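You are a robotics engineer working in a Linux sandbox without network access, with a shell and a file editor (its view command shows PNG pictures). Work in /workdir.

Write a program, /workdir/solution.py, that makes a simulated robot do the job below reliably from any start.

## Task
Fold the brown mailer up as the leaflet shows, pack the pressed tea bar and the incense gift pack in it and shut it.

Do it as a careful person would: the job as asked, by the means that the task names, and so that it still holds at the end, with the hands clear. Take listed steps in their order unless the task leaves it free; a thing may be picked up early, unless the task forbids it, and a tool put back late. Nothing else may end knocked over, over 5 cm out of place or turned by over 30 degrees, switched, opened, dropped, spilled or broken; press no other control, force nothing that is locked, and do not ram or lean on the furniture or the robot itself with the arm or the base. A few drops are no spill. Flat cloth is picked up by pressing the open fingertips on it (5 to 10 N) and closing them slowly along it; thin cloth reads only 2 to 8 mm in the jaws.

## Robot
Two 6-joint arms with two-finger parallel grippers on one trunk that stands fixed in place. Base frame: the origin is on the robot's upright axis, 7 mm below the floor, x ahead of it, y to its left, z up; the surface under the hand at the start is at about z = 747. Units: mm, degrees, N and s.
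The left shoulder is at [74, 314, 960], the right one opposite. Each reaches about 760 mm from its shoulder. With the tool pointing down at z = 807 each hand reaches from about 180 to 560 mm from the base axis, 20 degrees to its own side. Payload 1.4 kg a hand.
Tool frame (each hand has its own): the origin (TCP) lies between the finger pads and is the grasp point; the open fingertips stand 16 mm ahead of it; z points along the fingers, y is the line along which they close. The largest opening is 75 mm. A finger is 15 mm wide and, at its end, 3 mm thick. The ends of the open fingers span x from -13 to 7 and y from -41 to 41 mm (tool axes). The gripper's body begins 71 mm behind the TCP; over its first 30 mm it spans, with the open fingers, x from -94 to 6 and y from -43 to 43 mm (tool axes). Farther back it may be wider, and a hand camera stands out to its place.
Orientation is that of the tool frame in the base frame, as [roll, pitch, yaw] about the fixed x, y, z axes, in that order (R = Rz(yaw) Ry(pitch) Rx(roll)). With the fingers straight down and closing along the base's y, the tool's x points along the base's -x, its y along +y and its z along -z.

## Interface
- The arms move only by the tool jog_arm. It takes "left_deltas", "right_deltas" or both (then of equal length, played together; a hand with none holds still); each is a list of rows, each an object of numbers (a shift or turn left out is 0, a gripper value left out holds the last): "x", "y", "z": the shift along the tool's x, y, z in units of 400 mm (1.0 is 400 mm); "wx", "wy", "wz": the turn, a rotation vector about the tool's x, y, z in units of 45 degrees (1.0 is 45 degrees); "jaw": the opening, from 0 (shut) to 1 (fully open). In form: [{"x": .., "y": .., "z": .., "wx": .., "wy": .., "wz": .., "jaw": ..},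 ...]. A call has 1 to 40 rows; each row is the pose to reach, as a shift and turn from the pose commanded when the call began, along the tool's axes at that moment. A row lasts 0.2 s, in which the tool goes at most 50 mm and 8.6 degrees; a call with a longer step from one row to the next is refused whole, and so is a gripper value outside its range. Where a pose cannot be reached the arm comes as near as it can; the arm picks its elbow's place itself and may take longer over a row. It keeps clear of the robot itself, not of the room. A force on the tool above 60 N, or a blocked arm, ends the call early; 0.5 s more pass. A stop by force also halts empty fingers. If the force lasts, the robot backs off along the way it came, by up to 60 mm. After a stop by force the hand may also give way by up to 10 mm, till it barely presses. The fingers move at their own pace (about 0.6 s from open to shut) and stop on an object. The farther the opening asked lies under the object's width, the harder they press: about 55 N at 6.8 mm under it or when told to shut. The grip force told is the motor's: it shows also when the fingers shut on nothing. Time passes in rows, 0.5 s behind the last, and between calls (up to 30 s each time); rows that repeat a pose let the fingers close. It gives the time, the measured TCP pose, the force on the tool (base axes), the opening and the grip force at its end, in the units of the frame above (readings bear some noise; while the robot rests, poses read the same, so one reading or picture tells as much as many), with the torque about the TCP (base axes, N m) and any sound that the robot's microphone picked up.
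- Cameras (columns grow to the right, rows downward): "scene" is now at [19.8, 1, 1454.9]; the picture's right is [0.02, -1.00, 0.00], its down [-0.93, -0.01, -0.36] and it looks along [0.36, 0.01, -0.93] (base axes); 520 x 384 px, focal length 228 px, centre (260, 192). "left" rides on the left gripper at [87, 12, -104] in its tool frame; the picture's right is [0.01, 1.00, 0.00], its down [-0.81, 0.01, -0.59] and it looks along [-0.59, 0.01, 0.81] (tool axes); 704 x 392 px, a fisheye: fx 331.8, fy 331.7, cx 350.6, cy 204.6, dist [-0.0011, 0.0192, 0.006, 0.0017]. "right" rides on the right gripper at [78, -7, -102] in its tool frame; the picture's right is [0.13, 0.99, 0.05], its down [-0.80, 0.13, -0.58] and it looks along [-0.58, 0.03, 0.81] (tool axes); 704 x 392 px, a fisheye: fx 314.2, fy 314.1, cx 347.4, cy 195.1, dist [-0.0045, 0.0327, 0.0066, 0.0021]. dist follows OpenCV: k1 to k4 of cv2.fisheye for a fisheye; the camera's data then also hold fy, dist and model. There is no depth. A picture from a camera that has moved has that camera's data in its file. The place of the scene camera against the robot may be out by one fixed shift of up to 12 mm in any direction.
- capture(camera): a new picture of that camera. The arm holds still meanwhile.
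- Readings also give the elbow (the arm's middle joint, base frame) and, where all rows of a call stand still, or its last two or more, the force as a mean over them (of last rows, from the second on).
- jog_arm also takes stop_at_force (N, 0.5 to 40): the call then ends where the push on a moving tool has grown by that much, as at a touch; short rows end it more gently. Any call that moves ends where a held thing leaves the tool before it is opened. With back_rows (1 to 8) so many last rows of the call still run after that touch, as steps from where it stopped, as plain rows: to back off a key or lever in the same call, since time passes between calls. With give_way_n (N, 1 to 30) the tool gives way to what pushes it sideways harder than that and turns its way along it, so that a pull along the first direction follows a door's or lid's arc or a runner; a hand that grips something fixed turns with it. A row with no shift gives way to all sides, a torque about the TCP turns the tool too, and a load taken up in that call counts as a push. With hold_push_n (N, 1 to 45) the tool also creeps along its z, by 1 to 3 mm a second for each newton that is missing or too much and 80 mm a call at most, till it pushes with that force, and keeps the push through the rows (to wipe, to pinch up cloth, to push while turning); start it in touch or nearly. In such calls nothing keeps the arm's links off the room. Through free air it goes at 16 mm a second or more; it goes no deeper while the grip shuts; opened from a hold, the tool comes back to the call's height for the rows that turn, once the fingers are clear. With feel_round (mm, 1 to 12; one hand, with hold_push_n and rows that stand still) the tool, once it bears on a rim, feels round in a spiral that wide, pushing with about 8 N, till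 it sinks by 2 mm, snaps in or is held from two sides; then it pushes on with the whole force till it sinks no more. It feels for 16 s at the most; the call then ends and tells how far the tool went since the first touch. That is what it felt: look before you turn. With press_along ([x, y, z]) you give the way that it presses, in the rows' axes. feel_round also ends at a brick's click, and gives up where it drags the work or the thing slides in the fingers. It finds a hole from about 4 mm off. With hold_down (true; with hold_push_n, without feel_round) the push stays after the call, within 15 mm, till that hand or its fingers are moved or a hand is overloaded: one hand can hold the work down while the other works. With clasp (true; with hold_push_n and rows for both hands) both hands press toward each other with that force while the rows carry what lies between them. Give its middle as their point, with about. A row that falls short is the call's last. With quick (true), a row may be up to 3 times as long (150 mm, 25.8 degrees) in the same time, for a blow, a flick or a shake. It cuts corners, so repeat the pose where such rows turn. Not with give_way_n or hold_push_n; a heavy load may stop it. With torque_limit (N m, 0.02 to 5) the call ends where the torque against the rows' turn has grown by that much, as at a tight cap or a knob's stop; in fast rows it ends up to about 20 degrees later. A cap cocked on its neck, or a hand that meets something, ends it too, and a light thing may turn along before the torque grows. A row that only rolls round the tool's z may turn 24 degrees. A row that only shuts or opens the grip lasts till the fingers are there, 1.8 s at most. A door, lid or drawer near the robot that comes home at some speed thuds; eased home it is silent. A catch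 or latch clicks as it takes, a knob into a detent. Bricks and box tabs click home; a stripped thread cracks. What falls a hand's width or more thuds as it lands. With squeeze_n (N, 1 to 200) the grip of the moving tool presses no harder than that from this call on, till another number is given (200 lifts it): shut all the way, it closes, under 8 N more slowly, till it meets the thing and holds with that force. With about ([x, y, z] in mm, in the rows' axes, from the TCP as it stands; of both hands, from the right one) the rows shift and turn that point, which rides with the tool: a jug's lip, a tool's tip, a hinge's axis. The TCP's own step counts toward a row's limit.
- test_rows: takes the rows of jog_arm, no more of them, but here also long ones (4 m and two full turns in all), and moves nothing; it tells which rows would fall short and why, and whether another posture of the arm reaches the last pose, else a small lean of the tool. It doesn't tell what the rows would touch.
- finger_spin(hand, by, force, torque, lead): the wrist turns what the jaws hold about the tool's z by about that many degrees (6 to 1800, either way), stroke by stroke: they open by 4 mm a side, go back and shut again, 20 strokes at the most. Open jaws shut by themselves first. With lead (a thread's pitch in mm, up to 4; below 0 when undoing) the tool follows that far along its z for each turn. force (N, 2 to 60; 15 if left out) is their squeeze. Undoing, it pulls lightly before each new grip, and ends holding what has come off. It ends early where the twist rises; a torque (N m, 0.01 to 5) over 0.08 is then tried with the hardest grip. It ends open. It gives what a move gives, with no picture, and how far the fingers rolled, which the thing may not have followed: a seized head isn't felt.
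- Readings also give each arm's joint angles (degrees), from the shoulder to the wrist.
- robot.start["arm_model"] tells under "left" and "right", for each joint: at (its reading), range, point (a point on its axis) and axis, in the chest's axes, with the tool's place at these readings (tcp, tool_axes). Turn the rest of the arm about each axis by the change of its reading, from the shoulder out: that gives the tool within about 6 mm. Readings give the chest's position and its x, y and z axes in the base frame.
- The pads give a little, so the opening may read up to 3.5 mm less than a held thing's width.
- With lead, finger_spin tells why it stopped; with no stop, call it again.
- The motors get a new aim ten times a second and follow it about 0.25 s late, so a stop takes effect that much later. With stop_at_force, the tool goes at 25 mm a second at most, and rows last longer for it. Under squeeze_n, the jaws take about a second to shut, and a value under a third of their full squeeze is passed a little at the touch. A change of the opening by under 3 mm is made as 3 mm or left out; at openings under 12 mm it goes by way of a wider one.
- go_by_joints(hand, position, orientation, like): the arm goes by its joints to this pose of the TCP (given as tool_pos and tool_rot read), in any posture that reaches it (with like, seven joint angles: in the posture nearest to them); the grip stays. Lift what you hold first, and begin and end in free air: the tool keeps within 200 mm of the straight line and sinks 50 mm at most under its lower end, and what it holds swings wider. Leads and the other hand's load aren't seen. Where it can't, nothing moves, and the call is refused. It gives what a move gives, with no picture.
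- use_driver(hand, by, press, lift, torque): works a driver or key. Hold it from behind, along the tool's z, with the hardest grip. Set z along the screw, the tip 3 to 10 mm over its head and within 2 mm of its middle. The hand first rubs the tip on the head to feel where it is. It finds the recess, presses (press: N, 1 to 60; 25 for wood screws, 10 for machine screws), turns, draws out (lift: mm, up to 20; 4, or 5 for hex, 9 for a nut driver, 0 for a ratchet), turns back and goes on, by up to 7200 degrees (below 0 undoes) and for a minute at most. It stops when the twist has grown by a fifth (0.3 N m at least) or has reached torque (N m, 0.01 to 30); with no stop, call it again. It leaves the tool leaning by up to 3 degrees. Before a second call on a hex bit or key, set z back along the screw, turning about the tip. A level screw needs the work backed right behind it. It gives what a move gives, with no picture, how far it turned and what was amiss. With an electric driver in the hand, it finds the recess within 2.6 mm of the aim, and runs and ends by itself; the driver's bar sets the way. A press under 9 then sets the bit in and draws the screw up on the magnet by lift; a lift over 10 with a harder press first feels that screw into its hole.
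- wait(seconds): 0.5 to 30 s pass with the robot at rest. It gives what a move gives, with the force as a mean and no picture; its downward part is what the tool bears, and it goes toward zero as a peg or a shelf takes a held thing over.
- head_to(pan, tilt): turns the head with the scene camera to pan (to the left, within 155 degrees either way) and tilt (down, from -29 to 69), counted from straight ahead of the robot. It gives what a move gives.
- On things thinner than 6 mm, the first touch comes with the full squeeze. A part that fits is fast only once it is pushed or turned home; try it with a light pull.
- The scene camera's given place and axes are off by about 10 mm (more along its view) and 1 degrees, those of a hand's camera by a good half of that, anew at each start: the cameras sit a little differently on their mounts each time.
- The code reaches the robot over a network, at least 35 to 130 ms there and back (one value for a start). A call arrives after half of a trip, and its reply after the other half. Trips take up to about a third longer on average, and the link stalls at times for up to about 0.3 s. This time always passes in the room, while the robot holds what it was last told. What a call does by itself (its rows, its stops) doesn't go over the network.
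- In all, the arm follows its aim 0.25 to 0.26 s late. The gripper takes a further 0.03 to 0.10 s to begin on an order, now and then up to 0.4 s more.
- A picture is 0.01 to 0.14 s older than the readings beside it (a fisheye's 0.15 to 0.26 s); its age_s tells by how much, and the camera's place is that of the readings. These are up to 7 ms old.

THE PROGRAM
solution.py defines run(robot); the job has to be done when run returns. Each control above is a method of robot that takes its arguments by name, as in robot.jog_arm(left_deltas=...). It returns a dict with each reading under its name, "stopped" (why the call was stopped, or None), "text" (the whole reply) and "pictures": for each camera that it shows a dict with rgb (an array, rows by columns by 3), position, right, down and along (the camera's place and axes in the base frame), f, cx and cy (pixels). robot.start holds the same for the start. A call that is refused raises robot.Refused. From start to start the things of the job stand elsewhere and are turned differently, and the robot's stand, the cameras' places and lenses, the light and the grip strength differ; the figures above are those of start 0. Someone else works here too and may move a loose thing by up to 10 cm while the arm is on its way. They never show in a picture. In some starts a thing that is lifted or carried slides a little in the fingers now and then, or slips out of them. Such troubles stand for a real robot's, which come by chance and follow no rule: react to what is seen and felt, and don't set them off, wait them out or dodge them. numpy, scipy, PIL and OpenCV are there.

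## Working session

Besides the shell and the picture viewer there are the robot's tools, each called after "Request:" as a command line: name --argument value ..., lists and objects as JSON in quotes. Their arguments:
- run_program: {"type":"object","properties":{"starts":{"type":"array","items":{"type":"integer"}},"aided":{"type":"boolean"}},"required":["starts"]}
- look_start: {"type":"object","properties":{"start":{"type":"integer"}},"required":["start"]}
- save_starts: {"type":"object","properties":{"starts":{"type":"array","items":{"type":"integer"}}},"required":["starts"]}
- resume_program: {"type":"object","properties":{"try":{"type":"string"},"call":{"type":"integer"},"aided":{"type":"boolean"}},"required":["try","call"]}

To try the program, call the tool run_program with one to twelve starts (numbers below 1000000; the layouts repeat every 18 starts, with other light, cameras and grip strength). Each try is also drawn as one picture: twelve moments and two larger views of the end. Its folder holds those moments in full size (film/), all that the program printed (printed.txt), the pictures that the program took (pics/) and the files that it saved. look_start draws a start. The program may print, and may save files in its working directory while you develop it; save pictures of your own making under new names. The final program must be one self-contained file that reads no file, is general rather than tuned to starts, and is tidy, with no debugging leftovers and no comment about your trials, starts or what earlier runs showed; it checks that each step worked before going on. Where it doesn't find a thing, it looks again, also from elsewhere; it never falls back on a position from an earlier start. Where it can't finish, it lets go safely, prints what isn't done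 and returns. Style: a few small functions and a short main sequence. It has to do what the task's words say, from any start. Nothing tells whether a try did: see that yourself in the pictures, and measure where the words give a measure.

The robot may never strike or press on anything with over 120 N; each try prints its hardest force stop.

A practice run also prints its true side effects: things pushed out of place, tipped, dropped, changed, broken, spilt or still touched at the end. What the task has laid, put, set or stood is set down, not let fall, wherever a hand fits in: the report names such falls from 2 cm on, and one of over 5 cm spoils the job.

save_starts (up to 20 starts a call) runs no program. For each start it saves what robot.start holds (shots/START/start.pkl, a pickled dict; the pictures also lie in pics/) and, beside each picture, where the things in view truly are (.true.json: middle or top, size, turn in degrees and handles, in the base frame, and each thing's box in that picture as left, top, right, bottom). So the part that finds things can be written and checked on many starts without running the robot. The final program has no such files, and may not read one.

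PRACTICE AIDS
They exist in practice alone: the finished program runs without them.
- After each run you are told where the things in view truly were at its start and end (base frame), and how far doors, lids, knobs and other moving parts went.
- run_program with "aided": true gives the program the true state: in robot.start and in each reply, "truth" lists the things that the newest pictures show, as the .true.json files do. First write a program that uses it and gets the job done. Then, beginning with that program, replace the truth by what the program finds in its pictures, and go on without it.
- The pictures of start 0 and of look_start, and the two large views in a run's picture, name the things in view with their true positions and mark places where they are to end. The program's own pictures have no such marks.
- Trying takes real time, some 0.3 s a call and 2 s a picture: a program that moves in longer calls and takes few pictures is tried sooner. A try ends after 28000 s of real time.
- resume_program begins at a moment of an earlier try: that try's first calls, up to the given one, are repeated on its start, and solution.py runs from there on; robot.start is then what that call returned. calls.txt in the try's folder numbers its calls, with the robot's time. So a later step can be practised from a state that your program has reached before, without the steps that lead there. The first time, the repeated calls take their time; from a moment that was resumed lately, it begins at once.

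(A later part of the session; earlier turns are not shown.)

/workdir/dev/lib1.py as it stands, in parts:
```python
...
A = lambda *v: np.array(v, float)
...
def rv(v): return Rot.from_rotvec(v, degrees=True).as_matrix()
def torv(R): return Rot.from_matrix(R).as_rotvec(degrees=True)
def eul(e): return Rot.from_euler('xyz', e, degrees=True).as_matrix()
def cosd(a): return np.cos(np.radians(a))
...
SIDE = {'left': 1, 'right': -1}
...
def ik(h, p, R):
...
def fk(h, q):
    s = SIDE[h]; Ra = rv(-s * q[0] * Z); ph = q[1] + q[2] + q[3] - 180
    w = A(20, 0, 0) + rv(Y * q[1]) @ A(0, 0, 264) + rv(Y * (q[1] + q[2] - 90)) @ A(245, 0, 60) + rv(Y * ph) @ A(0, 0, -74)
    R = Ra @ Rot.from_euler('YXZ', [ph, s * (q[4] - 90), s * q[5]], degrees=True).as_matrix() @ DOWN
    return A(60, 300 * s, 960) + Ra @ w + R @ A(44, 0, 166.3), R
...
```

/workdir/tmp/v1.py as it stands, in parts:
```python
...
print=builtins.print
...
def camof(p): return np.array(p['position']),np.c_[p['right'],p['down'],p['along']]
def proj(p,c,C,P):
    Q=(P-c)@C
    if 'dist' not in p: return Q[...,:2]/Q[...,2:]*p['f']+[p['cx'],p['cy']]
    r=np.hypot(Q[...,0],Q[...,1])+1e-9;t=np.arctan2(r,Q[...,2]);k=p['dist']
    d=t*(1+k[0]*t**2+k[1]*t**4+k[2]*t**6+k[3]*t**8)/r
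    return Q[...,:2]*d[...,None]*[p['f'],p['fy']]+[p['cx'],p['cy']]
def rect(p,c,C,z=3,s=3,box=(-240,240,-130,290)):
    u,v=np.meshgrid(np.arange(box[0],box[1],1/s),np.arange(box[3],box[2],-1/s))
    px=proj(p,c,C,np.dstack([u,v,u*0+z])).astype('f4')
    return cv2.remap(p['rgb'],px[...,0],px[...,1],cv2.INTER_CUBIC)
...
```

View /workdir/tmp/a.png

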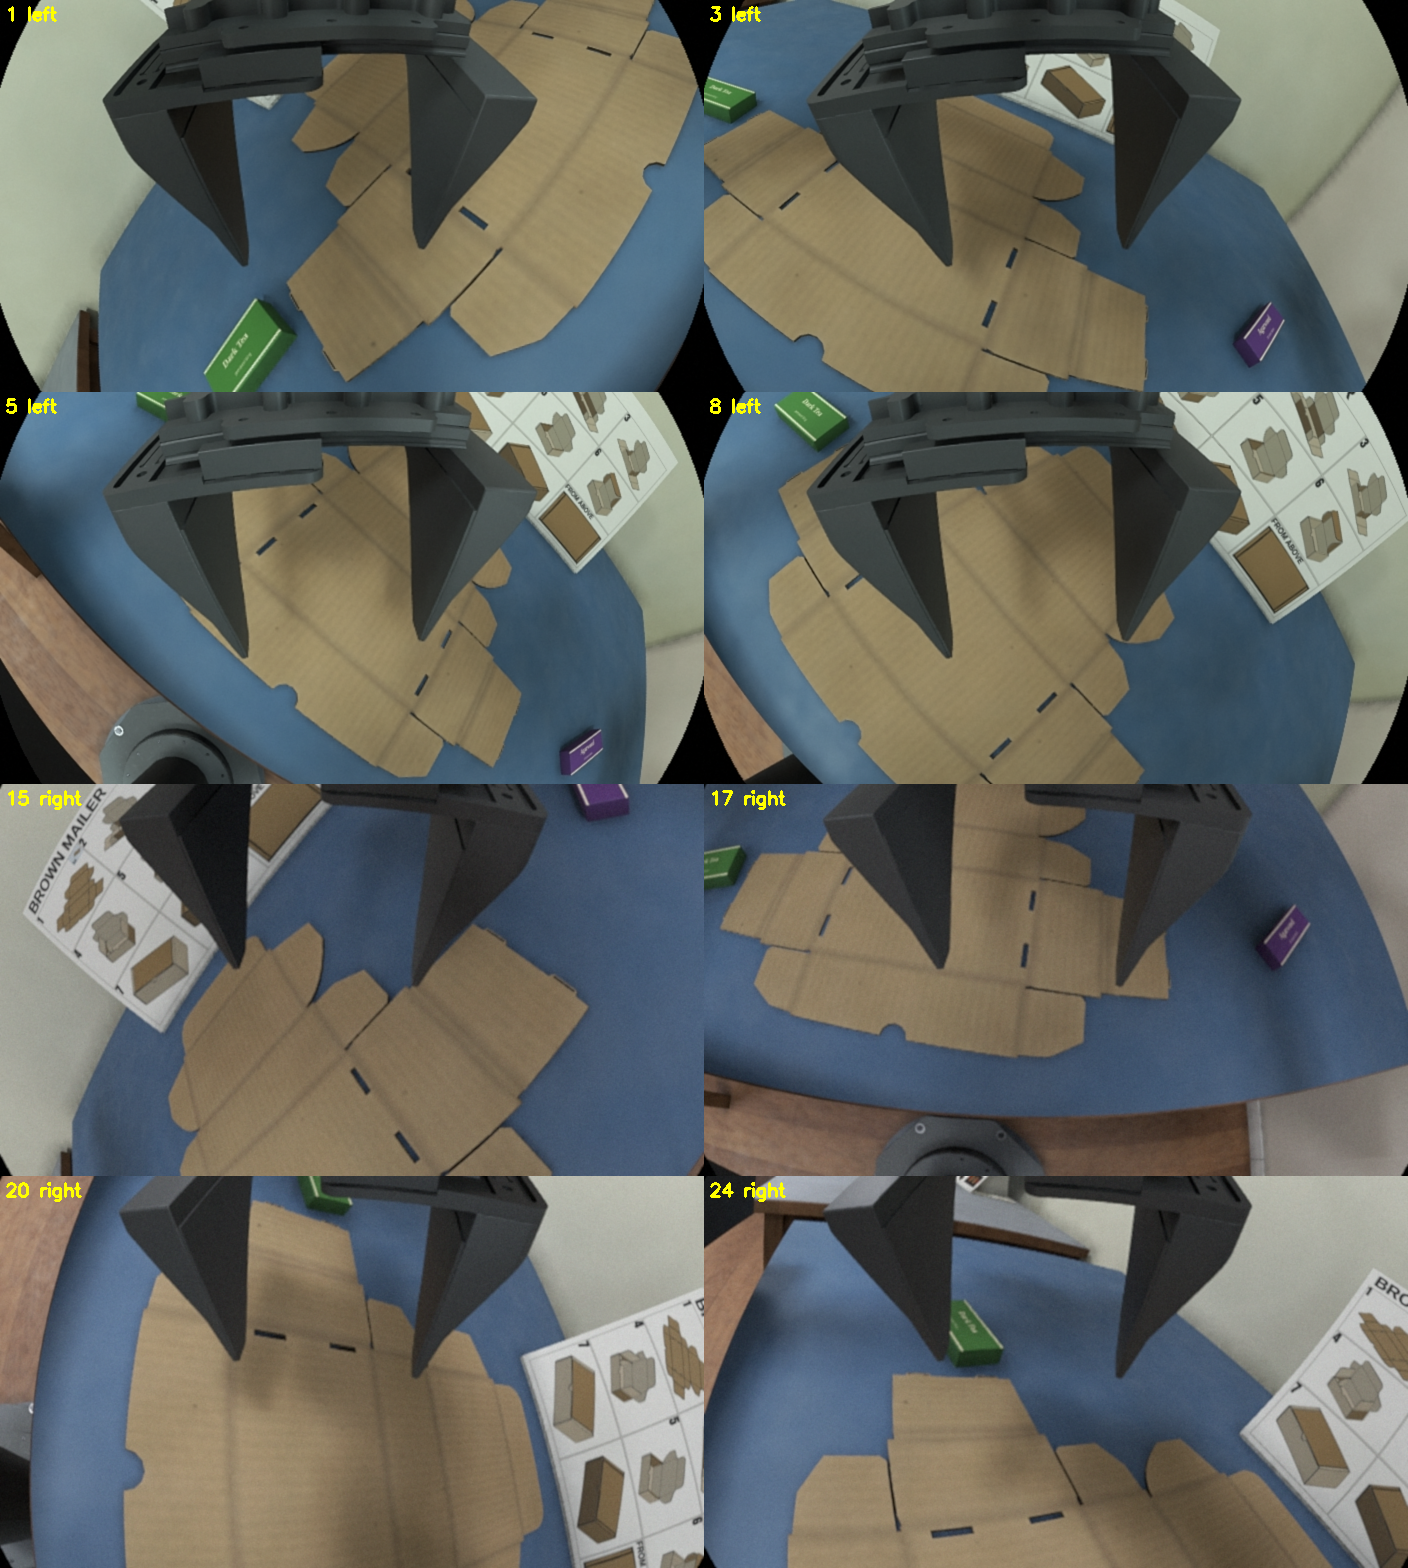

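```bash
cd /workdir/tmp && cat > v2.py <<'E'
from v1 import *
half=[(0,-103),(5,-104.3),(8.7,-108),(10,-113),(95,-113),(95,-111),(125,-111),(142,-95),(142,-56),(142,-54),(157,-54),(157,-50),(221,-50),(221,50),(157,50),(157,54),(142,54),(142,95),(125,111),(90,113),(110,128),(128,160),(135,190),(90,214),(82,217),(82,255),(70,270),(0,270)]
def outline(half,step=4):
    P=np.array(half+[(-u,v) for u,v in half[::-1][1:]],float);S=[];N=[]
    for a,b in zip(P,P[1:]):
        l=np.linalg.norm(b-a);n=int(l/step)
        for t in (np.arange(n)+.5)/max(n,1): S.append(a+(b-a)*t);N.append([(b-a)[1]/l,-(b-a)[0]/l])
    return np.array(S),np.array(N)
def feats(p):
    a=cv2.GaussianBlur(p['rgb'].astype('f4'),(0,0),.8)+6
    k=np.log(a[...,0]/a[...,2]);return k,a
def fitcam(p,c,C,S,N,sched=(40,30,20,12,8,5,4,3,3)):
    k,a=feats(p);e=a[...,0]-a[...,2]*.6
    H,W=k.shape
    for w in sched:
        z=np.where(((c[:2]-S)*N).sum(1)>0,0,3.)
        P=np.c_[S,z];q=proj(p,c,C,P);t=proj(p,c,C,P+np.c_[-N[:,1],N[:,0],0*z]*.1)-q;n0=proj(p,c,C,P+np.c_[N,0*z]*.1)-q
        n=np.c_[t[:,1],-t[:,0]];n/=np.linalg.norm(n,axis=1)[:,None];n*=np.sign((n*n0).sum(1))[:,None]
        d=np.arange(-w-3,w+3.01,.25);G=q[:,None]+n[:,None]*d[None,:,None]
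        kk=map_coordinates(k,[G[...,1],G[...,0]],order=1);ee=map_coordinates(e,[G[...,1],G[...,0]],order=3,prefilter=False)
        g=(ee[:,8:-16]-ee[:,16:-8])*(kk[:,:-24]>.25)*(kk[:,24:]<-.25)
        i=g.argmax(1);ok=(g.max(1)>10)&(q[:,0]>5)&(q[:,0]<W-5)&(q[:,1]>5)&(q[:,1]<H-5)
        tg=q+n*d[12:-12][i][:,None]
        f=lambda x:np.r_[((proj(p,c+x[:3],C@rv(x[3:]),P[ok])-tg[ok])*n[ok]).sum(1),x[:3]/10*w/8,x[3:]/3*w/8]
        x=least_squares(f,np.zeros(6),loss='cauchy',f_scale=w/4).x;r=f(x)[:-6]
        c=c+x[:3];C=C@rv(x[3:])
    sc=(n*n0).sum(1)/.1
    return c,C,ok,r,-r/sc[ok]
if __name__=='__main__':
    S,N=outline(half);out=[]
    for run in ('005_start0','005_start17'):
        L=pickle.load(open(f'../runs/{run}/log.pkl','rb'))
        for i,l in enumerate(L):
            (h,p),=l['pictures'].items()
            T={t['name']:t for t in l['truth']}
            if 'brown mailer' in T: m=T['brown mailer']
            M=rv(Z*m['yaw']);O=A(*m['centre'][:2],m['foot_top_z'][0])
            c0,C0=camof(p);c0=M.T@(c0-O);C0=M.T@C0
            c,C,ok,r,mm=fitcam(p,c0,C0,S,N)
            print(run[4:],i,h,O,m['yaw'],ok.sum(),'%.2f'%np.median(abs(r)),c-c0,torv(C0.T@C))
            out.append((run,i,h,p,c,C,l['state'],M,O))
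    pickle.dump(out,open('cams.pkl','wb'))
E
python3 v2.py
```

```text
start0 0 scene [326.  63. 747.] -89.0 0 nan [0. 0. 0.] [ 0. -0. -0.]
start0 1 left [326.  63. 747.] -89.0 0 nan [0. 0. 0.] [-0. -0.  0.]
start0 2 left [326.  63. 747.] -89.0 0 nan [0. 0. 0.] [-0. -0. -0.]
start0 3 left [326.  63. 747.] -89.0 0 nan [0. 0. 0.] [0. 0. 0.]
start0 4 left [326.  63. 747.] -89.0 0 nan [0. 0. 0.] [ 0. -0. -0.]
start0 5 left [326.  63. 747.] -89.0 0 nan [0. 0. 0.] [-0. -0. -0.]
start0 6 left [326.  63. 747.] -89.0 0 nan [0. 0. 0.] [-0.  0. -0.]
start0 7 left [326.  63. 747.] -89.0 0 nan [0. 0. 0.] [ 0. -0. -0.]
start0 8 left [326.  63. 747.] -89.0 0 nan [0. 0. 0.] [0. 0. 0.]
start0 9 left [326.  63. 747.] -89.0 0 nan [0. 0. 0.] [-0.  0.  0.]
start0 10 left [326.  63. 747.] -89.0 0 nan [0. 0. 0.] [ 0. -0. -0.]
start0 11 left [326.  63. 747.] -89.0 0 nan [0. 0. 0.] [-0. -0. -0.]
start0 12 left [326.  63. 747.] -89.0 0 nan [0. 0. 0.] [-0.  0.  0.]
start0 13 left [326.  63. 747.] -89.0 0 nan [0. 0. 0.] [ 0. -0.  0.]
start0 14 left [326.  63. 747.] -89.0 0 nan [0. 0. 0.] [-0.  0. -0.]
start0 15 right [327.  63. 747.] -89.0 1 0.00 [ 0.1 -0.1 -0.1] [ 0. -0. -0.]
start0 16 right [327.  63. 747.] -89.0 5 0.25 [ 12.1  -3.4 -10.9] [ 2.9  2.3 -4.4]
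start0 17 right [327.  63. 747.] -89.0 8 0.34 [ 4.1 -9.9  0.7] [ 1.  -1.1  2.1]
start0 18 right [327.  63. 747.] -89.0 4 0.08 [ 2.7 -8.4 -9.2] [-0.8  0.8  0.4]
start0 19 right [327.  63. 747.] -89.0 5 0.14 [ -1.7 -15.3  -6.8] [-2.7 -2.3  1.2]
start0 20 right [327.  63. 747.] -89.0 0 nan [0. 0. 0.] [ 0. -0. -0.]
start0 21 right [327.  63. 747.] -89.0 3 0.00 [ 4.6 -0.1 -2.3] [ 1.7 -0.5  1.1]
start0 22 right [327.  63. 747.] -89.0 1 0.00 [-0.  -0.7 -1.3] [0.1 0.7 0.5]
start0 23 right [327.  63. 747.] -89.0 2 0.00 [-0.2 -1.4 -0.3] [0.3 0.5 0.4]
start0 24 right [327.  63. 747.] -89.0 22 0.35 [ 39.5   4.  -37.6] [-4.   6.9  2.3]
start0 25 right [327.  63. 747.] -89.0 4 0.03 [-0.7 -5.2 -3.6] [0.  0.1 0.5]
start0 26 right [327.  63. 747.] -89.0 8 0.49 [  4.8  16.6 -20.3] [1.1 3.  0.1]
start0 27 right [327.  63. 747.] -89.0 5 0.25 [-3.   0.6 -0.8] [ 0.   1.1 -0.8]
start0 28 right [327.  63. 747.] -89.0 5 0.27 [ -1.5   1.7 -16.1] [-1.7  0.9 -1.1]
start17 0 scene [395.  37. 733.] -88.0 359 0.25 [ -0.9 -20.8   2.6] [1.3 0.5 0.1]
start17 1 left [395.  37. 733.] -88.0 227 0.94 [ 4.  12.4  2.1] [ 2.1  1.8 -1.6]
start17 2 left [395.  37. 733.] -88.0 251 0.73 [11.1  6.2  3.7] [ 2.3  3.3 -2.5]
start17 3 left [395.  37. 733.] -88.0 242 0.49 [-14.2  17.2  -0.9] [1.6 3.4 0.5]
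start17 4 left [395.  37. 733.] -88.0 169 0.51 [ 0.7 20.1  0.7] [0.8 5.6 0.5]
start17 5 left [395.  37. 733.] -88.0 185 0.49 [-11.9  23.1  -0.8] [ 0.4  5.1 -1.5]
start17 6 left [395.  37. 733.] -88.0 254 0.49 [-1.6 16.8 -1.7] [ 1.2  3.5 -2. ]
start17 7 left [395.  37. 733.] -88.0 214 0.47 [-15.7  16.8  -3.8] [1.2 3.8 0.7]
start17 8 left [395.  37. 733.] -88.0 176 0.86 [-6.  16.2 -6.7] [-0.4  4.1 -1.2]
start17 9 left [395.  37. 733.] -88.0 220 0.73 [11.4  2.3  6.5] [ 1.5  2.1 -4.6]
start17 10 left [395.  37. 733.] -88.0 147 0.52 [ 4.9 12.1 -7.2] [ 1.6  1.6 -1.2]
start17 11 left [395.  37. 733.] -88.0 292 0.76 [-1.6 16.3 -3.4] [ 1.1  3.2 -0.1]
start17 12 left [395.  37. 733.] -88.0 182 0.30 [3.9 3.4 0.8] [ 3.   0.4 -3.3]
start17 13 left [395.  37. 733.] -88.0 135 0.55 [ 4.7 12.1  0.7] [-0.  -0.7 -3.3]
start17 14 left [395.  37. 733.] -88.0 161 0.70 [-8.8 11.5  4.2] [ 2.7  0.5 -3.1]
start17 15 right [395.  37. 733.] -88.0 202 0.75 [-0.2 -1.3  0.6] [ 0.1 -3.7 -0.5]
start17 16 right [395.  37. 733.] -88.0 254 0.74 [15.8  6.6 -5.1] [ 0.2 -2.  -1.1]
start17 17 right [395.  37. 733.] -88.0 226 0.74 [ 2.2 -3.  -6.1] [-1.1 -3.  -1.1]
start17 18 right [395.  37. 733.] -88.0 164 0.73 [0.5 5.1 1.7] [ 2.3 -1.9 -1.4]
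start17 19 right [395.  37. 733.] -88.0 191 0.54 [ 4.3 -0.8 -3.2] [-0.3 -2.3 -2.9]
start17 20 right [395.  37. 733.] -88.0 185 0.28 [10.6  9.6  0.7] [ 2.6 -0.6 -1.2]
start17 21 right [395.  37. 733.] -88.0 225 0.30 [13.1  6.9 -2.2] [ 3.   0.  -0.2]
start17 22 right [395.  37. 733.] -88.0 221 0.47 [12.8  6.6 -0.8] [ 2.4 -0.2  0.5]
start17 23 right [395.  37. 733.] -88.0 178 0.50 [14.7 11.9  1.1] [ 2.8 -0.3  0.5]
start17 24 right [395.  37. 733.] -88.0 172 0.53 [20.7 13.5 -0.3] [ 2.7  1.1 -1.1]
start17 25 right [395.  37. 733.] -88.0 306 0.50 [ 6.7  1.  -6.1] [ 0.2 -2.7 -2.1]
start17 26 right [395.  37. 733.] -88.0 180 0.79 [3.8 0.5 2.3] [ 0.9 -1.6 -1.4]
start17 27 right [395.  37. 733.] -88.0 222 0.51 [  5.3  -0.5 -11.4] [-1.  -3.3 -2.5]
start17 28 right [395.  37. 733.] -88.0 232 0.52 [  0.9  -0.4 -13.8] [-2.2 -1.4 -1.6]
numpy/_core/fromnumeric.py:3860: RuntimeWarning: Mean of empty slice.
  return _methods._mean(a, axis=axis, dtype=dtype,
numpy/_core/_methods.py:144: RuntimeWarning: invalid value encountered in scalar divide
  ret = ret.dtype.type(ret / rcount)
```

```bash
cd /workdir/tmp && python3 - <<'E'
import re
s=open('v2.py').read()
s=s.replace("    H,W=k.shape\n","""    H,W=k.shape
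    u,v=np.meshgrid(np.arange(-90,90,5.),np.arange(-100,250,5.));q=proj(p,c,C,np.c_[u.ravel(),v.ravel(),u.ravel()*0]);q=q[(q[:,0]>0)&(q[:,0]<W-1)&(q[:,1]>0)&(q[:,1]<H-1)].astype(int);hi=np.percentile(k[q[:,1],q[:,0]],80)
    q=proj(p,c,C,np.c_[S+N*40,S[:,0]*0]);q=q[(q[:,0]>0)&(q[:,0]<W-1)&(q[:,1]>0)&(q[:,1]<H-1)].astype(int);lo=np.percentile(k[q[:,1],q[:,0]],25)
""").replace("(kk[:,:-24]>.25)*(kk[:,24:]<-.25)","(kk[:,:-24]>hi-.25*(hi-lo))*(kk[:,24:]<lo+.2*(hi-lo))").replace("return c,C,ok,r,-r/sc[ok]","return c,C,ok,r,(hi,lo)").replace("torv(C0.T@C))","torv(C0.T@C),'%.2f %.2f'%mm)")
open('v2.py','w').write(s)
E
python3 v2.py | head -30; cat > v3.py <<'E'
from v2 import *
D=pickle.load(open('cams.pkl','rb'));s=4
box=(-240,240,-130,290)
u,v=np.meshgrid(np.arange(box[0],box[1],1/s),np.arange(box[3],box[2],-1/s))
acc=0;W=0
for run,i,h,p,c,C,st,M,O in D:
    if h=='scene' or run=='005_start0': continue
    a=rect(p,c,C,3,s,box).astype('f4');k=cv2.GaussianBlur(np.log((a[...,0]+6)/(a[...,2]+6)),(0,0),1)
    good=((k>.25)|(k<-.4)).astype('u1');good=cv2.erode(cv2.morphologyEx(good,cv2.MORPH_CLOSE,np.ones((25,25))),np.ones((25,25)))
    d=np.sqrt((u-c[0])**2+(v-c[1])**2+c[2]**2);w=good*(c[2]/d)**8/d**2
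    acc=acc+a*w[...,None];W=W+w
acc=acc[:,960:]+acc[:,960:0:-1];W=W[:,960:]+W[:,960:0:-1]
a=(acc/(W[...,None]+1e-20)).clip(0,255).astype('u1');np.save('avg.npy',a)
a=np.ascontiguousarray(a[:,200:,::-1]);f=lambda u,v:(int((u-50)*s),int((290-v)*s))
for x in range(60,240,20):
    for y in range(-120,290,20): cv2.circle(a,f(x,y),1,(0,255,255),-1)
    cv2.putText(a,str(x),f(x-4,283),0,.4,(255,255,255))
for y in range(-120,290,20): cv2.putText(a,str(y),f(228,y),0,.4,(255,255,255))
for x,y in half: cv2.circle(a,f(x,y),2,(0,0,255),-1)
cv2.imwrite('a.png',a)
E
python3 v3.py
```

```text
start0 0 scene [326.  63. 747.] -89.0 361 0.25 [-4.  -2.7  0.5] [ 1.3  0.3 -0.5] 0.64 -0.22
start0 1 left [326.  63. 747.] -89.0 117 0.47 [6.  7.4 4.6] [ 2.4  1.7 -1. ] 0.61 -0.18
start0 2 left [326.  63. 747.] -89.0 263 0.76 [ 6.3  3.5 -4.2] [ 1.3  2.4 -0.2] 0.61 -0.16
start0 3 left [326.  63. 747.] -89.0 184 0.72 [-11.3   7.6  -6.1] [0.9 0.8 0.4] 0.61 -0.18
start0 4 left [326.  63. 747.] -89.0 182 0.74 [ 3.8  6.8 -5.2] [0.3 1.9 0.1] 0.62 -0.18
start0 5 left [326.  63. 747.] -89.0 240 0.56 [-1.2  5.3 -9.6] [-0.3  1.6 -1. ] 0.62 -0.15
start0 6 left [326.  63. 747.] -89.0 290 0.70 [ 4.1  4.2 -8.6] [ 0.1  1.9 -1. ] 0.61 -0.17
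start0 7 left [326.  63. 747.] -89.0 161 0.73 [ -8.2  10.9 -10.4] [0.6 1.8 0.3] 0.61 -0.17
start0 8 left [326.  63. 747.] -89.0 236 0.55 [-0.1  2.5 -9.7] [-0.5  1.3 -0.3] 0.61 -0.15
start0 9 left [326.  63. 747.] -89.0 239 0.51 [ 9.9  5.1 -0.4] [ 1.8  1.6 -1.7] 0.61 -0.16
start0 10 left [326.  63. 747.] -89.0 156 0.44 [-1.3  6.9 -7.2] [ 0.7  1.3 -1.5] 0.63 -0.17
start0 11 left [326.  63. 747.] -89.0 191 0.81 [  4.2   6.3 -11.3] [-0.6  2.5 -0.1] 0.61 -0.17
start0 12 left [326.  63. 747.] -89.0 157 0.44 [-1.7  5.6 -6.3] [ 1.3  0.7 -0.8] 0.62 -0.15
start0 13 left [326.  63. 747.] -89.0 169 0.50 [ 5.9  4.1 -8.9] [ 0.1  1.3 -1.1] 0.61 -0.15
start0 14 left [326.  63. 747.] -89.0 169 0.70 [-6.   8.3 -4.4] [ 2.   0.3 -0.2] 0.64 -0.17
start0 15 right [327.  63. 747.] -89.0 170 0.61 [ 1.5 -0.7  5.3] [ 0.2 -0.9  0.9] 0.58 -0.22
start0 16 right [327.  63. 747.] -89.0 204 0.30 [ 6.3 -2.2 -4.4] [ 0.3 -0.4  1.2] 0.57 -0.21
start0 17 right [327.  63. 747.] -89.0 187 0.28 [-7.9  0.3  1. ] [ 0.1 -1.4  0.6] 0.58 -0.21
start0 18 right [327.  63. 747.] -89.0 185 0.54 [-11.3   2.9  -0.9] [ 1.2 -2.7  0.9] 0.58 -0.22
start0 19 right [327.  63. 747.] -89.0 237 0.76 [-7.9 -1.6  0.2] [ 0.6 -1.1  2. ] 0.56 -0.21
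start0 20 right [327.  63. 747.] -89.0 246 0.50 [ 0.1 -4.9  2.4] [ 0.2 -1.3  1. ] 0.57 -0.19
start0 21 right [327.  63. 747.] -89.0 242 0.26 [ 6.7 -2.6 -3.5] [ 0.2 -0.6  1.3] 0.57 -0.20
start0 22 right [327.  63. 747.] -89.0 198 0.30 [ 7.  -3.7 -3. ] [-0.1 -1.   1.5] 0.58 -0.18
start0 23 right [327.  63. 747.] -89.0 233 0.67 [-7.2 -5.4  1.8] [ 0.2 -1.1  0.7] 0.57 -0.20
start0 24 right [327.  63. 747.] -89.0 229 0.69 [ 6.6  1.2 -2.5] [0.7 0.4 1.1] 0.57 -0.23
start0 25 right [327.  63. 747.] -89.0 216 0.50 [ 1.3 -2.8 -0.9] [ 0.2 -0.5  0.9] 0.58 -0.21
start0 26 right [327.  63. 747.] -89.0 149 0.49 [-2.1  2.1  0.1] [ 0.2 -1.3  0.4] 0.58 -0.22
start0 27 right [327.  63. 747.] -89.0 263 0.54 [-3.6 -3.   0.9] [-0.3 -0.7  1.2] 0.57 -0.21
start0 28 right [327.  63. 747.] -89.0 204 0.26 [ 5.3 -3.3 -4.8] [ 0.3 -0.5  1.4] 0.57 -0.22
start17 0 scene [395.  37. 733.] -88.0 358 0.25 [ -0.3 -21.1   2.6] [1.3 0.5 0.1] 0.43 -0.53
```

View /workdir/tmp/a.png

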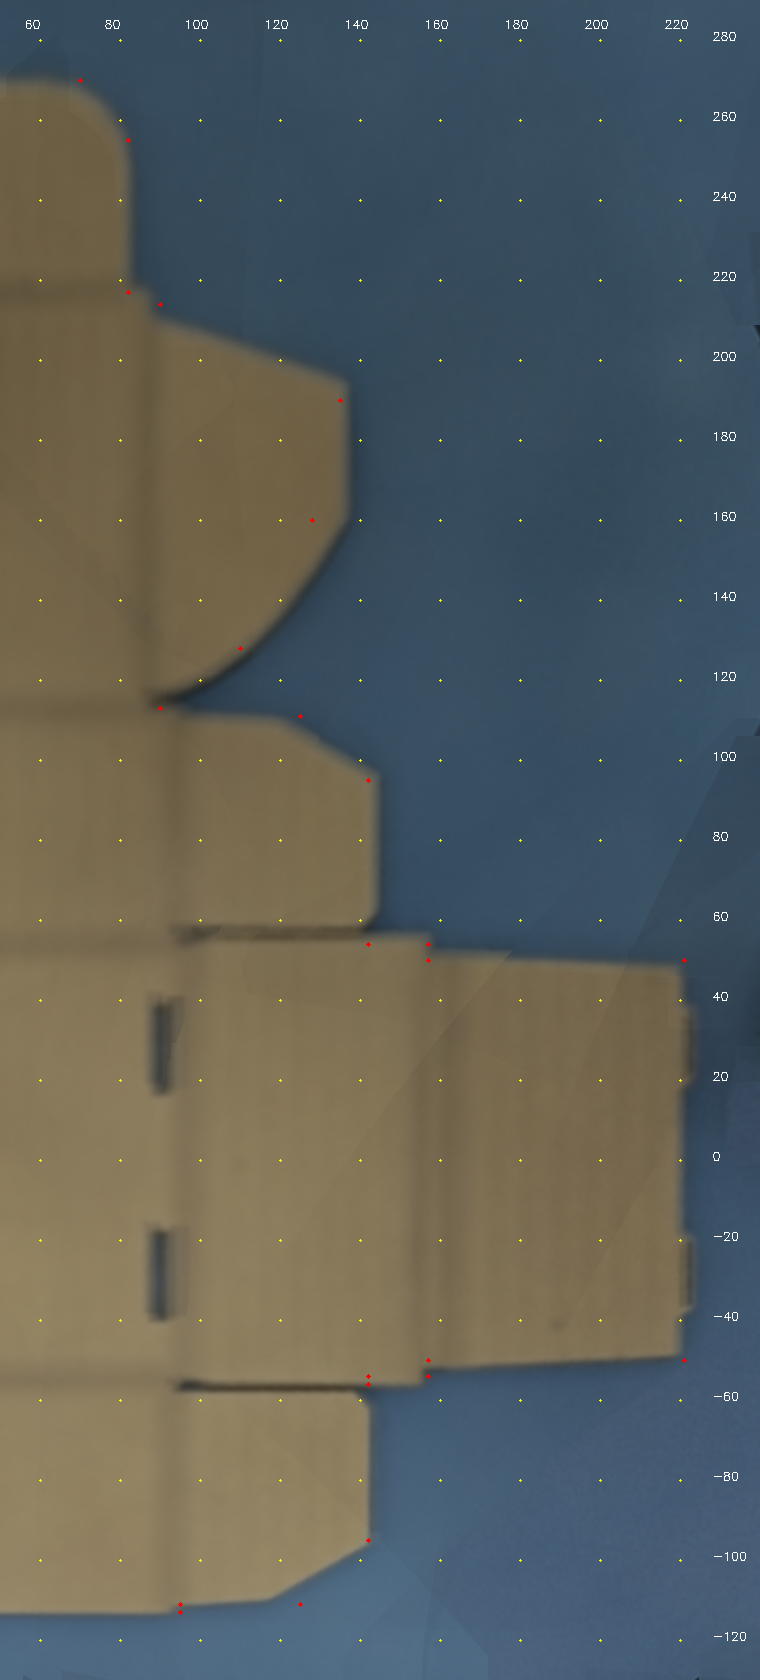

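```bash
cd /workdir/tmp && python3 - <<'E'
import re
s=open('v2.py').read()
s=re.sub(r"half=\[.*\n","half=[(0,-103),(5,-104.3),(8.7,-108),(10,-113),(95,-113),(95,-111.5),(119,-110),(143.5,-96.5),(143.5,-61),(140,-58),(140,-55.5),(157.3,-55.5),(157.3,-52),(164.2,-52),(221,-48.5),(221,-39),(224,-37),(224,-20),(221,-18),(221,18),(224,20),(224,37),(221,39),(221,48.5),(164.2,52),(157.3,52),(157.3,55.5),(140,55.5),(140,58),(143.5,61),(143.5,96.5),(119,110),(95,111.5),(95,117),(100,119.5),(112,129),(124,143),(136.5,162),(136.5,195),(87,212),(87,217.6),(82,217.6),(82,252),(79.5,261),(73,268),(64,271),(0,271)]\n",s,1)
open('v2.py','w').write(s)
E
python3 v2.py | tail -29; sed -i "s/ or run=='005_start0'//; s/good=((k>.25)|(k<-.4))/good=(((k>.25)|(k<-.4)) if run!='005_start0' else ((k>.45)|(k<-.1)))/" v3.py; python3 v3.py
```

```text
start17 0 scene [395.  37. 733.] -88.0 348 0.03 [  2.3 -19.3   8.7] [1.  0.4 0.2] 0.43 -0.53
start17 1 left [395.  37. 733.] -88.0 226 0.29 [ 1.2 12.4  2. ] [ 1.9  1.6 -1.9] 0.44 -0.51
start17 2 left [395.  37. 733.] -88.0 244 0.25 [8.5 7.5 4.2] [ 2.3  3.  -2.7] 0.41 -0.50
start17 3 left [395.  37. 733.] -88.0 232 0.25 [-13.7  16.9  -0.4] [1.6 3.4 0.5] 0.44 -0.48
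start17 4 left [395.  37. 733.] -88.0 177 0.24 [-3.1 15.4 -1.5] [0.7 4.6 0.4] 0.44 -0.47
start17 5 left [395.  37. 733.] -88.0 190 0.26 [-10.7  22.   -3.2] [ 0.3  4.7 -1.5] 0.43 -0.38
start17 6 left [395.  37. 733.] -88.0 246 0.25 [-1.4 17.1 -0.7] [ 1.3  3.5 -2. ] 0.43 -0.49
start17 7 left [395.  37. 733.] -88.0 215 0.25 [-14.7  17.9  -2.2] [1.2 4.  0.7] 0.44 -0.43
start17 8 left [395.  37. 733.] -88.0 179 0.23 [-5.5 16.6 -5.6] [-0.3  4.1 -1.2] 0.44 -0.47
start17 9 left [395.  37. 733.] -88.0 225 0.25 [10.3  3.3  7. ] [ 1.5  1.9 -4.5] 0.41 -0.50
start17 10 left [395.  37. 733.] -88.0 153 0.23 [ 4.7 14.  -3.8] [ 1.9  1.  -1.2] 0.44 -0.51
start17 11 left [395.  37. 733.] -88.0 310 0.29 [-2.7 16.8 -2. ] [ 1.2  3.1 -0. ] 0.41 -0.50
start17 12 left [395.  37. 733.] -88.0 189 0.23 [3.5 2.8 0.3] [ 2.9  0.5 -3.4] 0.45 -0.48
start17 13 left [395.  37. 733.] -88.0 143 0.25 [12.2  5.1 -2.4] [ 1.9  0.9 -2.1] 0.42 -0.50
start17 14 left [395.  37. 733.] -88.0 163 0.23 [-4.3  6.3  4.2] [ 2.7  1.5 -2.8] 0.46 -0.51
start17 15 right [395.  37. 733.] -88.0 202 0.25 [ 1.7 -3.1 -2.5] [-0.1 -3.1 -0.5] 0.40 -0.47
start17 16 right [395.  37. 733.] -88.0 264 0.26 [13.7  6.6 -4.4] [ 0.4 -2.2 -1.1] 0.40 -0.46
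start17 17 right [395.  37. 733.] -88.0 224 0.26 [ 4.2 -0.7 -3.1] [-0.5 -2.8 -1.2] 0.39 -0.47
start17 18 right [395.  37. 733.] -88.0 169 0.27 [2.6 6.9 3.5] [ 2.4 -1.4 -1. ] 0.41 -0.45
start17 19 right [395.  37. 733.] -88.0 204 0.26 [ 6.6 -2.1 -3.8] [-0.5 -2.  -2.9] 0.40 -0.45
start17 20 right [395.  37. 733.] -88.0 182 0.25 [11.1  9.7  1.3] [ 2.5 -0.6 -1.2] 0.40 -0.45
start17 21 right [395.  37. 733.] -88.0 225 0.24 [13.6  7.6 -1. ] [ 3.1  0.2 -0.1] 0.41 -0.45
start17 22 right [395.  37. 733.] -88.0 232 0.24 [11.5  4.6 -1.1] [ 2.3 -0.6  0.5] 0.42 -0.42
start17 23 right [395.  37. 733.] -88.0 185 0.24 [14.  11.2 -0.3] [ 2.5 -0.4  0.4] 0.41 -0.43
start17 24 right [395.  37. 733.] -88.0 182 0.23 [17.2  8.9 -3.3] [ 2.6  0.  -1.2] 0.43 -0.45
start17 25 right [395.  37. 733.] -88.0 318 0.26 [ 6.8  0.7 -5.4] [ 0.2 -2.7 -2.1] 0.42 -0.46
start17 26 right [395.  37. 733.] -88.0 188 0.24 [2.4 0.5 2.9] [ 1.  -1.8 -1.5] 0.39 -0.46
start17 27 right [395.  37. 733.] -88.0 245 0.26 [  6.9  -0.8 -10.8] [-0.8 -3.2 -2.5] 0.39 -0.03
start17 28 right [395.  37. 733.] -88.0 246 0.27 [  3.4  -0.8 -12.7] [-2.  -1.2 -1.6] 0.40 -0.45<stdin>:3: DeprecationWarning: 'count' is passed as positional argument
```

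View /workdir/tmp/a.png

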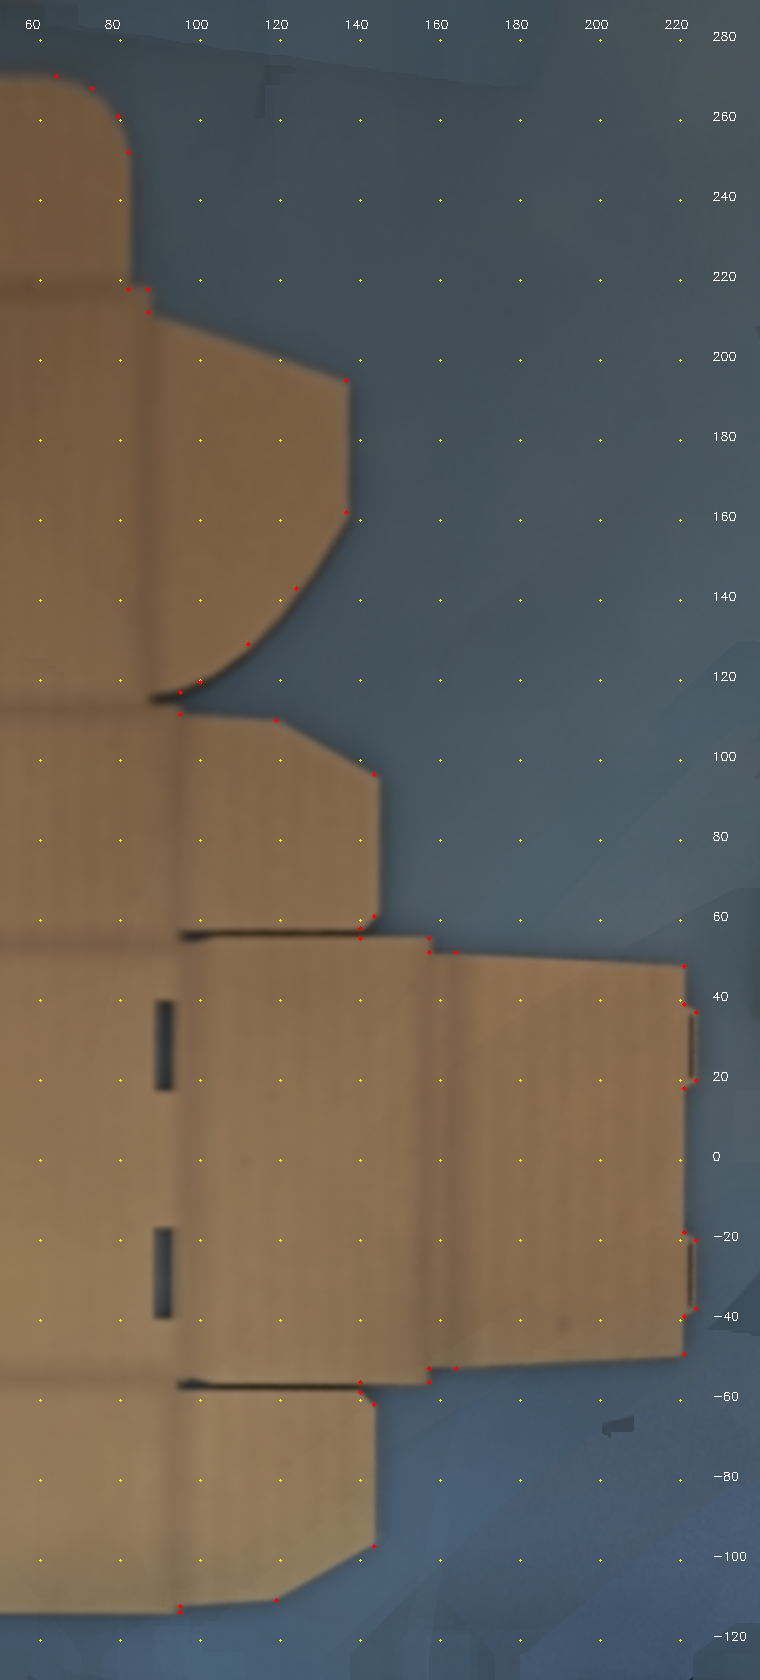

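```bash
cd /workdir/tmp && cat > v4.py <<'E'
from v2 import *
D=pickle.load(open('cams.pkl','rb'))
def Q(st,h): return np.delete(np.array(st[h+'_joint angles']),2)
def heights(h,q):
    p,R=fk(h,q);ph=q[1]+q[2]+q[3]-180
    e=264*cosd(q[1]);w=e+(rv(Y*(q[1]+q[2]-90))@A(245,0,60))[2]
    return 1.47*e/2+1.0*(e+w)/2+.47*(w-50*cosd(ph))+.4*(w-74*cosd(ph))+.9*(p+R@A(-35,0,-95))[2]
def grav(h,q): return -np.array([(heights(h,q+e)-heights(h,q))/np.radians(.01) for e in np.eye(6)*.01])*9.81/1000
def tcp(h,p,R,dq):
    q=ik(h,p,R);return fk(h,q+dq)
if __name__=='__main__':
  for run in ('005_start0','005_start17'):
    for h in SIDE:
        d=[x for x in D if x[0]==run and x[2]==h];rec=[]
        for _,i,_,p,c,C,st,M,O in d:
            tp,tR=np.array(st[h+'_tool_pos']),eul(st[h+'_tool_rot']);c0,C0=camof(p);q=ik(h,tp,tR)
            rec.append((q,tR.T@(c0-tp),tR.T@C0,O+M@c,M@C,grav(h,q),O))
        for mode in range(4):
            def f(x,full=0):
                r=[]
                for q,mc,mC,c,C,g,O in rec:
                    p,R=fk(h,q+x[:6]+(mode in(1,3))*x[15:21]*g+(mode>=2)*x[21:27]*np.tanh(g/.1))
                    cc=p+R@(mc+x[6:9]);CC=R@mC@rv(x[9:12]);B=rv(Z*x[14]);c=O+B@(c-O)+A(*x[12:14],0);C=B@C
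                    t=CC.T@(p+R[:,2]*60-cc)
                    r.append(np.r_[cc+CC@t-c-C@t,torv(C.T@CC)*3])
                if full: return np.array(r)
                return np.r_[np.ravel(r),x[:6]/3,x[6:9]/6,x[9:12],x[12:15]/2,x[15:]/2]
            x=least_squares(f,np.zeros(27),loss='soft_l1').x;r=f(x,1)
            np.set_printoptions(precision=2)
            print(run,h,mode,'rms',np.sqrt((r**2).mean(0)),'dq',x[:6],'mount',x[6:12],'blank',x[12:15]);
            if mode: print('      ',x[15:21],x[21:27])
        print(np.array([r[5] for r in rec]).mean(0),np.array([r[5] for r in rec]).std(0))
E
python3 v4.py
```

```text
005_start0 left 0 rms [1.21 4.14 1.36 1.65 1.58 1.75] dq [-0.26 -0.36  1.87 -1.09  0.45  1.37] mount [-5.39  1.22  1.56  0.52  0.47 -0.03] blank [-4.07  1.82  0.72]
005_start0 left 1 rms [0.92 3.4  1.2  1.13 1.88 1.55] dq [-0.36 -2.5   1.38 -0.69  0.49  0.88] mount [-5.95  0.26  5.18  0.83  0.56  0.07] blank [-4.74  2.25  0.29]
       [-0.    0.13  0.12  0.97  1.13  1.63] [0. 0. 0. 0. 0. 0.]
005_start0 left 2 rms [1.38 3.68 1.37 1.52 1.72 1.42] dq [-0.39 -0.15  0.88 -0.43  0.63  1.06] mount [-4.8   0.81  3.    0.49  0.28 -0.1 ] blank [-3.27  1.84  0.48]
       [ 0. -0. -0.  0. -0. -0.] [ 0.   -0.07  0.38  0.35 -0.07  1.58]
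005_start0 left 3 rms [0.94 3.42 1.2  1.15 1.74 1.51] dq [-0.27 -1.79  1.4  -0.6   0.56  1.03] mount [-5.73  0.57  4.75  0.63  0.46 -0.02] blank [-5.77  2.41  0.34]
       [-0.    0.14  0.02  0.95  1.5   0.13] [ 0.   -0.73  0.59 -0.04 -0.24  1.16]
[-0.    9.63  5.29  0.13  0.06 -0.01] [0.   1.37 0.55 0.49 0.23 0.03]
005_start0 right 0 rms [1.27 2.47 1.05 0.81 1.2  1.24] dq [-0.71  0.24  0.58 -0.53 -0.55  0.61] mount [ 3.69  2.38 -2.76  0.   -0.14 -0.14] blank [-0.48 -0.59  0.09]
005_start0 right 1 rms [1.33 1.92 0.86 0.72 1.25 0.86] dq [-0.65 -0.34 -2.56 -0.39 -0.58  0.58] mount [ 3.08  1.73 -0.75  0.03 -0.12 -0.14] blank [-0.54 -0.72  0.27]
       [-0.    0.02  0.58  0.46  0.64  1.72] [0. 0. 0. 0. 0. 0.]
005_start0 right 2 rms [1.35 1.79 1.19 0.7  1.25 0.64] dq [-0.69  0.15  0.1  -0.31 -0.52  0.65] mount [ 4.05  2.16 -1.29  0.01 -0.07 -0.1 ] blank [-0.46 -0.63  0.22]
       [ 0. -0.  0. -0. -0. -0.] [0.   0.07 0.05 0.43 0.07 1.01]
005_start0 right 3 rms [1.27 1.67 0.91 0.73 1.24 0.67] dq [-0.66 -0.18 -1.55 -0.32 -0.57  0.63] mount [ 3.41  1.74 -0.71 -0.   -0.11 -0.13] blank [-0.74 -1.08  0.29]
       [-0.    0.02  0.49  0.08  0.63  0.09] [ 0.   -0.08 -0.64  0.28 -0.02  0.93]
[ 0.   10.31  5.42  0.28  0.06 -0.01] [0.   1.14 0.26 0.39 0.18 0.02]
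005_start17 left 0 rms [1.69 3.68 1.03 1.49 1.6  1.89] dq [-0.52 -0.22  1.9   1.29 -0.08  2.79] mount [-11.42  -1.33  -2.11  -0.42   0.33   0.07] blank [-11.18   1.61   0.82]
005_start17 left 1 rms [1.44 3.59 0.94 0.96 1.5  1.61] dq [-0.96 -0.54  0.43  2.38  0.16  2.18] mount [-11.64  -1.21   2.08  -0.04   0.18  -0.05] blank [-6.66  1.7   0.58]
       [-0.    0.04 -0.01  1.23  0.68  1.34] [0. 0. 0. 0. 0. 0.]
005_start17 left 2 rms [1.78 3.51 1.01 1.2  1.57 1.47] dq [-0.86  0.08  0.41  2.28  0.12  2.31] mount [-11.62  -1.07   0.31  -0.27   0.15  -0.1 ] blank [-7.44  1.65  0.62]
       [-0.  0. -0.  0. -0. -0.] [-0.    0.03  0.18  0.46 -0.02  1.13]
005_start17 left 3 rms [1.46 3.57 0.96 0.93 1.51 1.51] dq [-0.92 -0.39  0.48  2.48  0.17  2.24] mount [-11.56  -0.99   2.04  -0.15   0.14  -0.12] blank [-7.08  1.71  0.59]
       [ 0.    0.05 -0.07  1.22  0.89  0.09] [-0.   -0.17  0.21  0.   -0.11  0.86]
[-0.   10.16  5.27  0.15  0.06 -0.01] [0.   1.4  0.55 0.5  0.22 0.03]
005_start17 right 0 rms [1.49 2.24 2.2  1.27 1.28 1.45] dq [-0.66  0.57  1.34  0.45  1.56 -0.03] mount [ 5.48 -3.45 -4.95 -0.19 -0.36 -0.03] blank [-6.76 -4.91 -0.45]
005_start17 right 1 rms [1.39 2.35 1.96 1.08 1.16 1.09] dq [-0.79  0.76 -0.5   1.12  1.48 -0.42] mount [ 5.73 -3.81 -1.5  -0.17 -0.33 -0.09] blank [-3.25 -3.13 -0.19]
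       [ 0.    0.01  0.09  1.03 -0.38  1.3 ] [0. 0. 0. 0. 0. 0.]
005_start17 right 2 rms [1.67 2.02 2.14 1.12 1.26 1.05] dq [-0.72  0.57  0.29  0.84  1.54 -0.22] mount [ 6.21 -3.57 -3.17 -0.2  -0.34 -0.07] blank [-5.03 -3.79 -0.33]
       [-0. -0.  0.  0.  0. -0.] [-0.    0.25  0.13  0.43 -0.09  0.78]
005_start17 right 3 rms [1.48 2.24 1.97 1.03 1.06 1.  ] dq [-0.84  0.47 -0.05  1.23  1.47 -0.49] mount [ 6.07 -3.51 -1.34 -0.26 -0.31 -0.09] blank [-3.49 -3.26 -0.15]
       [-0.    0.01 -0.    0.93 -1.96  0.07] [-0.    0.21 -0.02  0.11  0.43  0.69]
[ 0.   11.22  5.43  0.27 -0.06  0.  ] [0.   1.94 0.38 0.44 0.19 0.03]
```

```bash
cd /workdir && sed -n '/^def run/,$p' runs/005_start17/solution.py; head -30 runs/005_start17/calls.txt | cut -c1-200; python3 -c "
import pickle
d=pickle.load(open('runs/005_start17/data.pkl','rb'));print(len(d),d[1])"
```

```text
def run(robot):
    b = Bot(robot); b.mailer(); W = b.W
    rng = np.random.default_rng(1)
    park = {h:(A(300,420*SIDE[h],950),DOWN,75) for h in SIDE}
    b.move(**park); b.snap('scene')
    for h in SIDE:
        k = 0
        while k < 14:
            p = A(rng.uniform(280,430), b.O[1]+rng.uniform(-150,150), b.O[2]+rng.uniform(70,200))
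            R = rv(A(rng.uniform(-35,35),rng.uniform(-30,20),0))@rv(Z*rng.uniform(-90,60)*SIDE[h])@DOWN
            if margin(h,p,R) < 8 or (p+R@A(100,0,-104))[0]<200: continue
            try: b.move(**{h:(p,R,75)}, speed=40, turn=8)
            except RuntimeError: continue
            b.snap(h); k += 1
            if k % 2:
                try: b.move(**{h:(p+rng.uniform(-12,12,3),R,75)}, speed=5)
                except RuntimeError: continue
        b.move(**{h:(W(0,0,60),DOWN,0)})
        for z in (20,10,0,-10): b.move(**{h:(W(0,0,z),DOWN,0)},hold=2,speed=10)
        for d in ((20,0),(0,20),(-20,0),(0,-20),(0,0)): b.move(**{h:(W(*d,-10),DOWN,0)},hold=2,speed=10)
        b.move(**{h:(W(0,0,60),DOWN,0)})
        b.move(**{h:park[h]})
1 2.6 s jog_arm
2 2.6 s capture
3 4.8 s jog_arm
4 4.9 s capture
5 5.9 s jog_arm
6 7.9 s jog_arm
7 7.9 s capture
8 10.3 s jog_arm
9 10.4 s capture
10 11.6 s jog_arm
11 13.2 s jog_arm
12 13.2 s capture
13 14.6 s jog_arm
14 14.7 s capture
15 15.9 s jog_arm
16 17.2 s jog_arm
17 17.3 s capture
18 19.1 s jog_arm
19 19.2 s capture
20 20.4 s jog_arm
21 22.0 s jog_arm
22 22.0 s capture
23 25.4 s jog_arm
24 25.5 s capture
25 26.9 s jog_arm
26 29.1 s jog_arm
27 29.1 s capture
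28 31.7 s jog_arm
29 31.8 s capture
30 32.6 s jog_arm
68 ('right', array([ 300., -420.,  950.]), array([[-1.00000000e+00,  6.09496816e-19, -5.34875333e-19],
       [-9.00075625e-19,  1.00000000e+00,  1.80238039e-18],
       [ 1.09738096e-18, -2.74721761e-19, -1.00000000e+00]]), array([ 299. , -419.3,  948.4]), array([[-9.99945169e-01, -5.48298829e-05, -1.04716406e-02],
       [ 1.22460635e-16,  9.99986292e-01, -5.23596383e-03],
       [ 1.04717841e-02, -5.23567674e-03, -9.99931462e-01]]), [-0.4, 0.1, -0.2], [-0.02, -0.03, 0.0], [-22.6, 8.5, 0.0, 102.8, 69.1, 90.5, -22.6])
```

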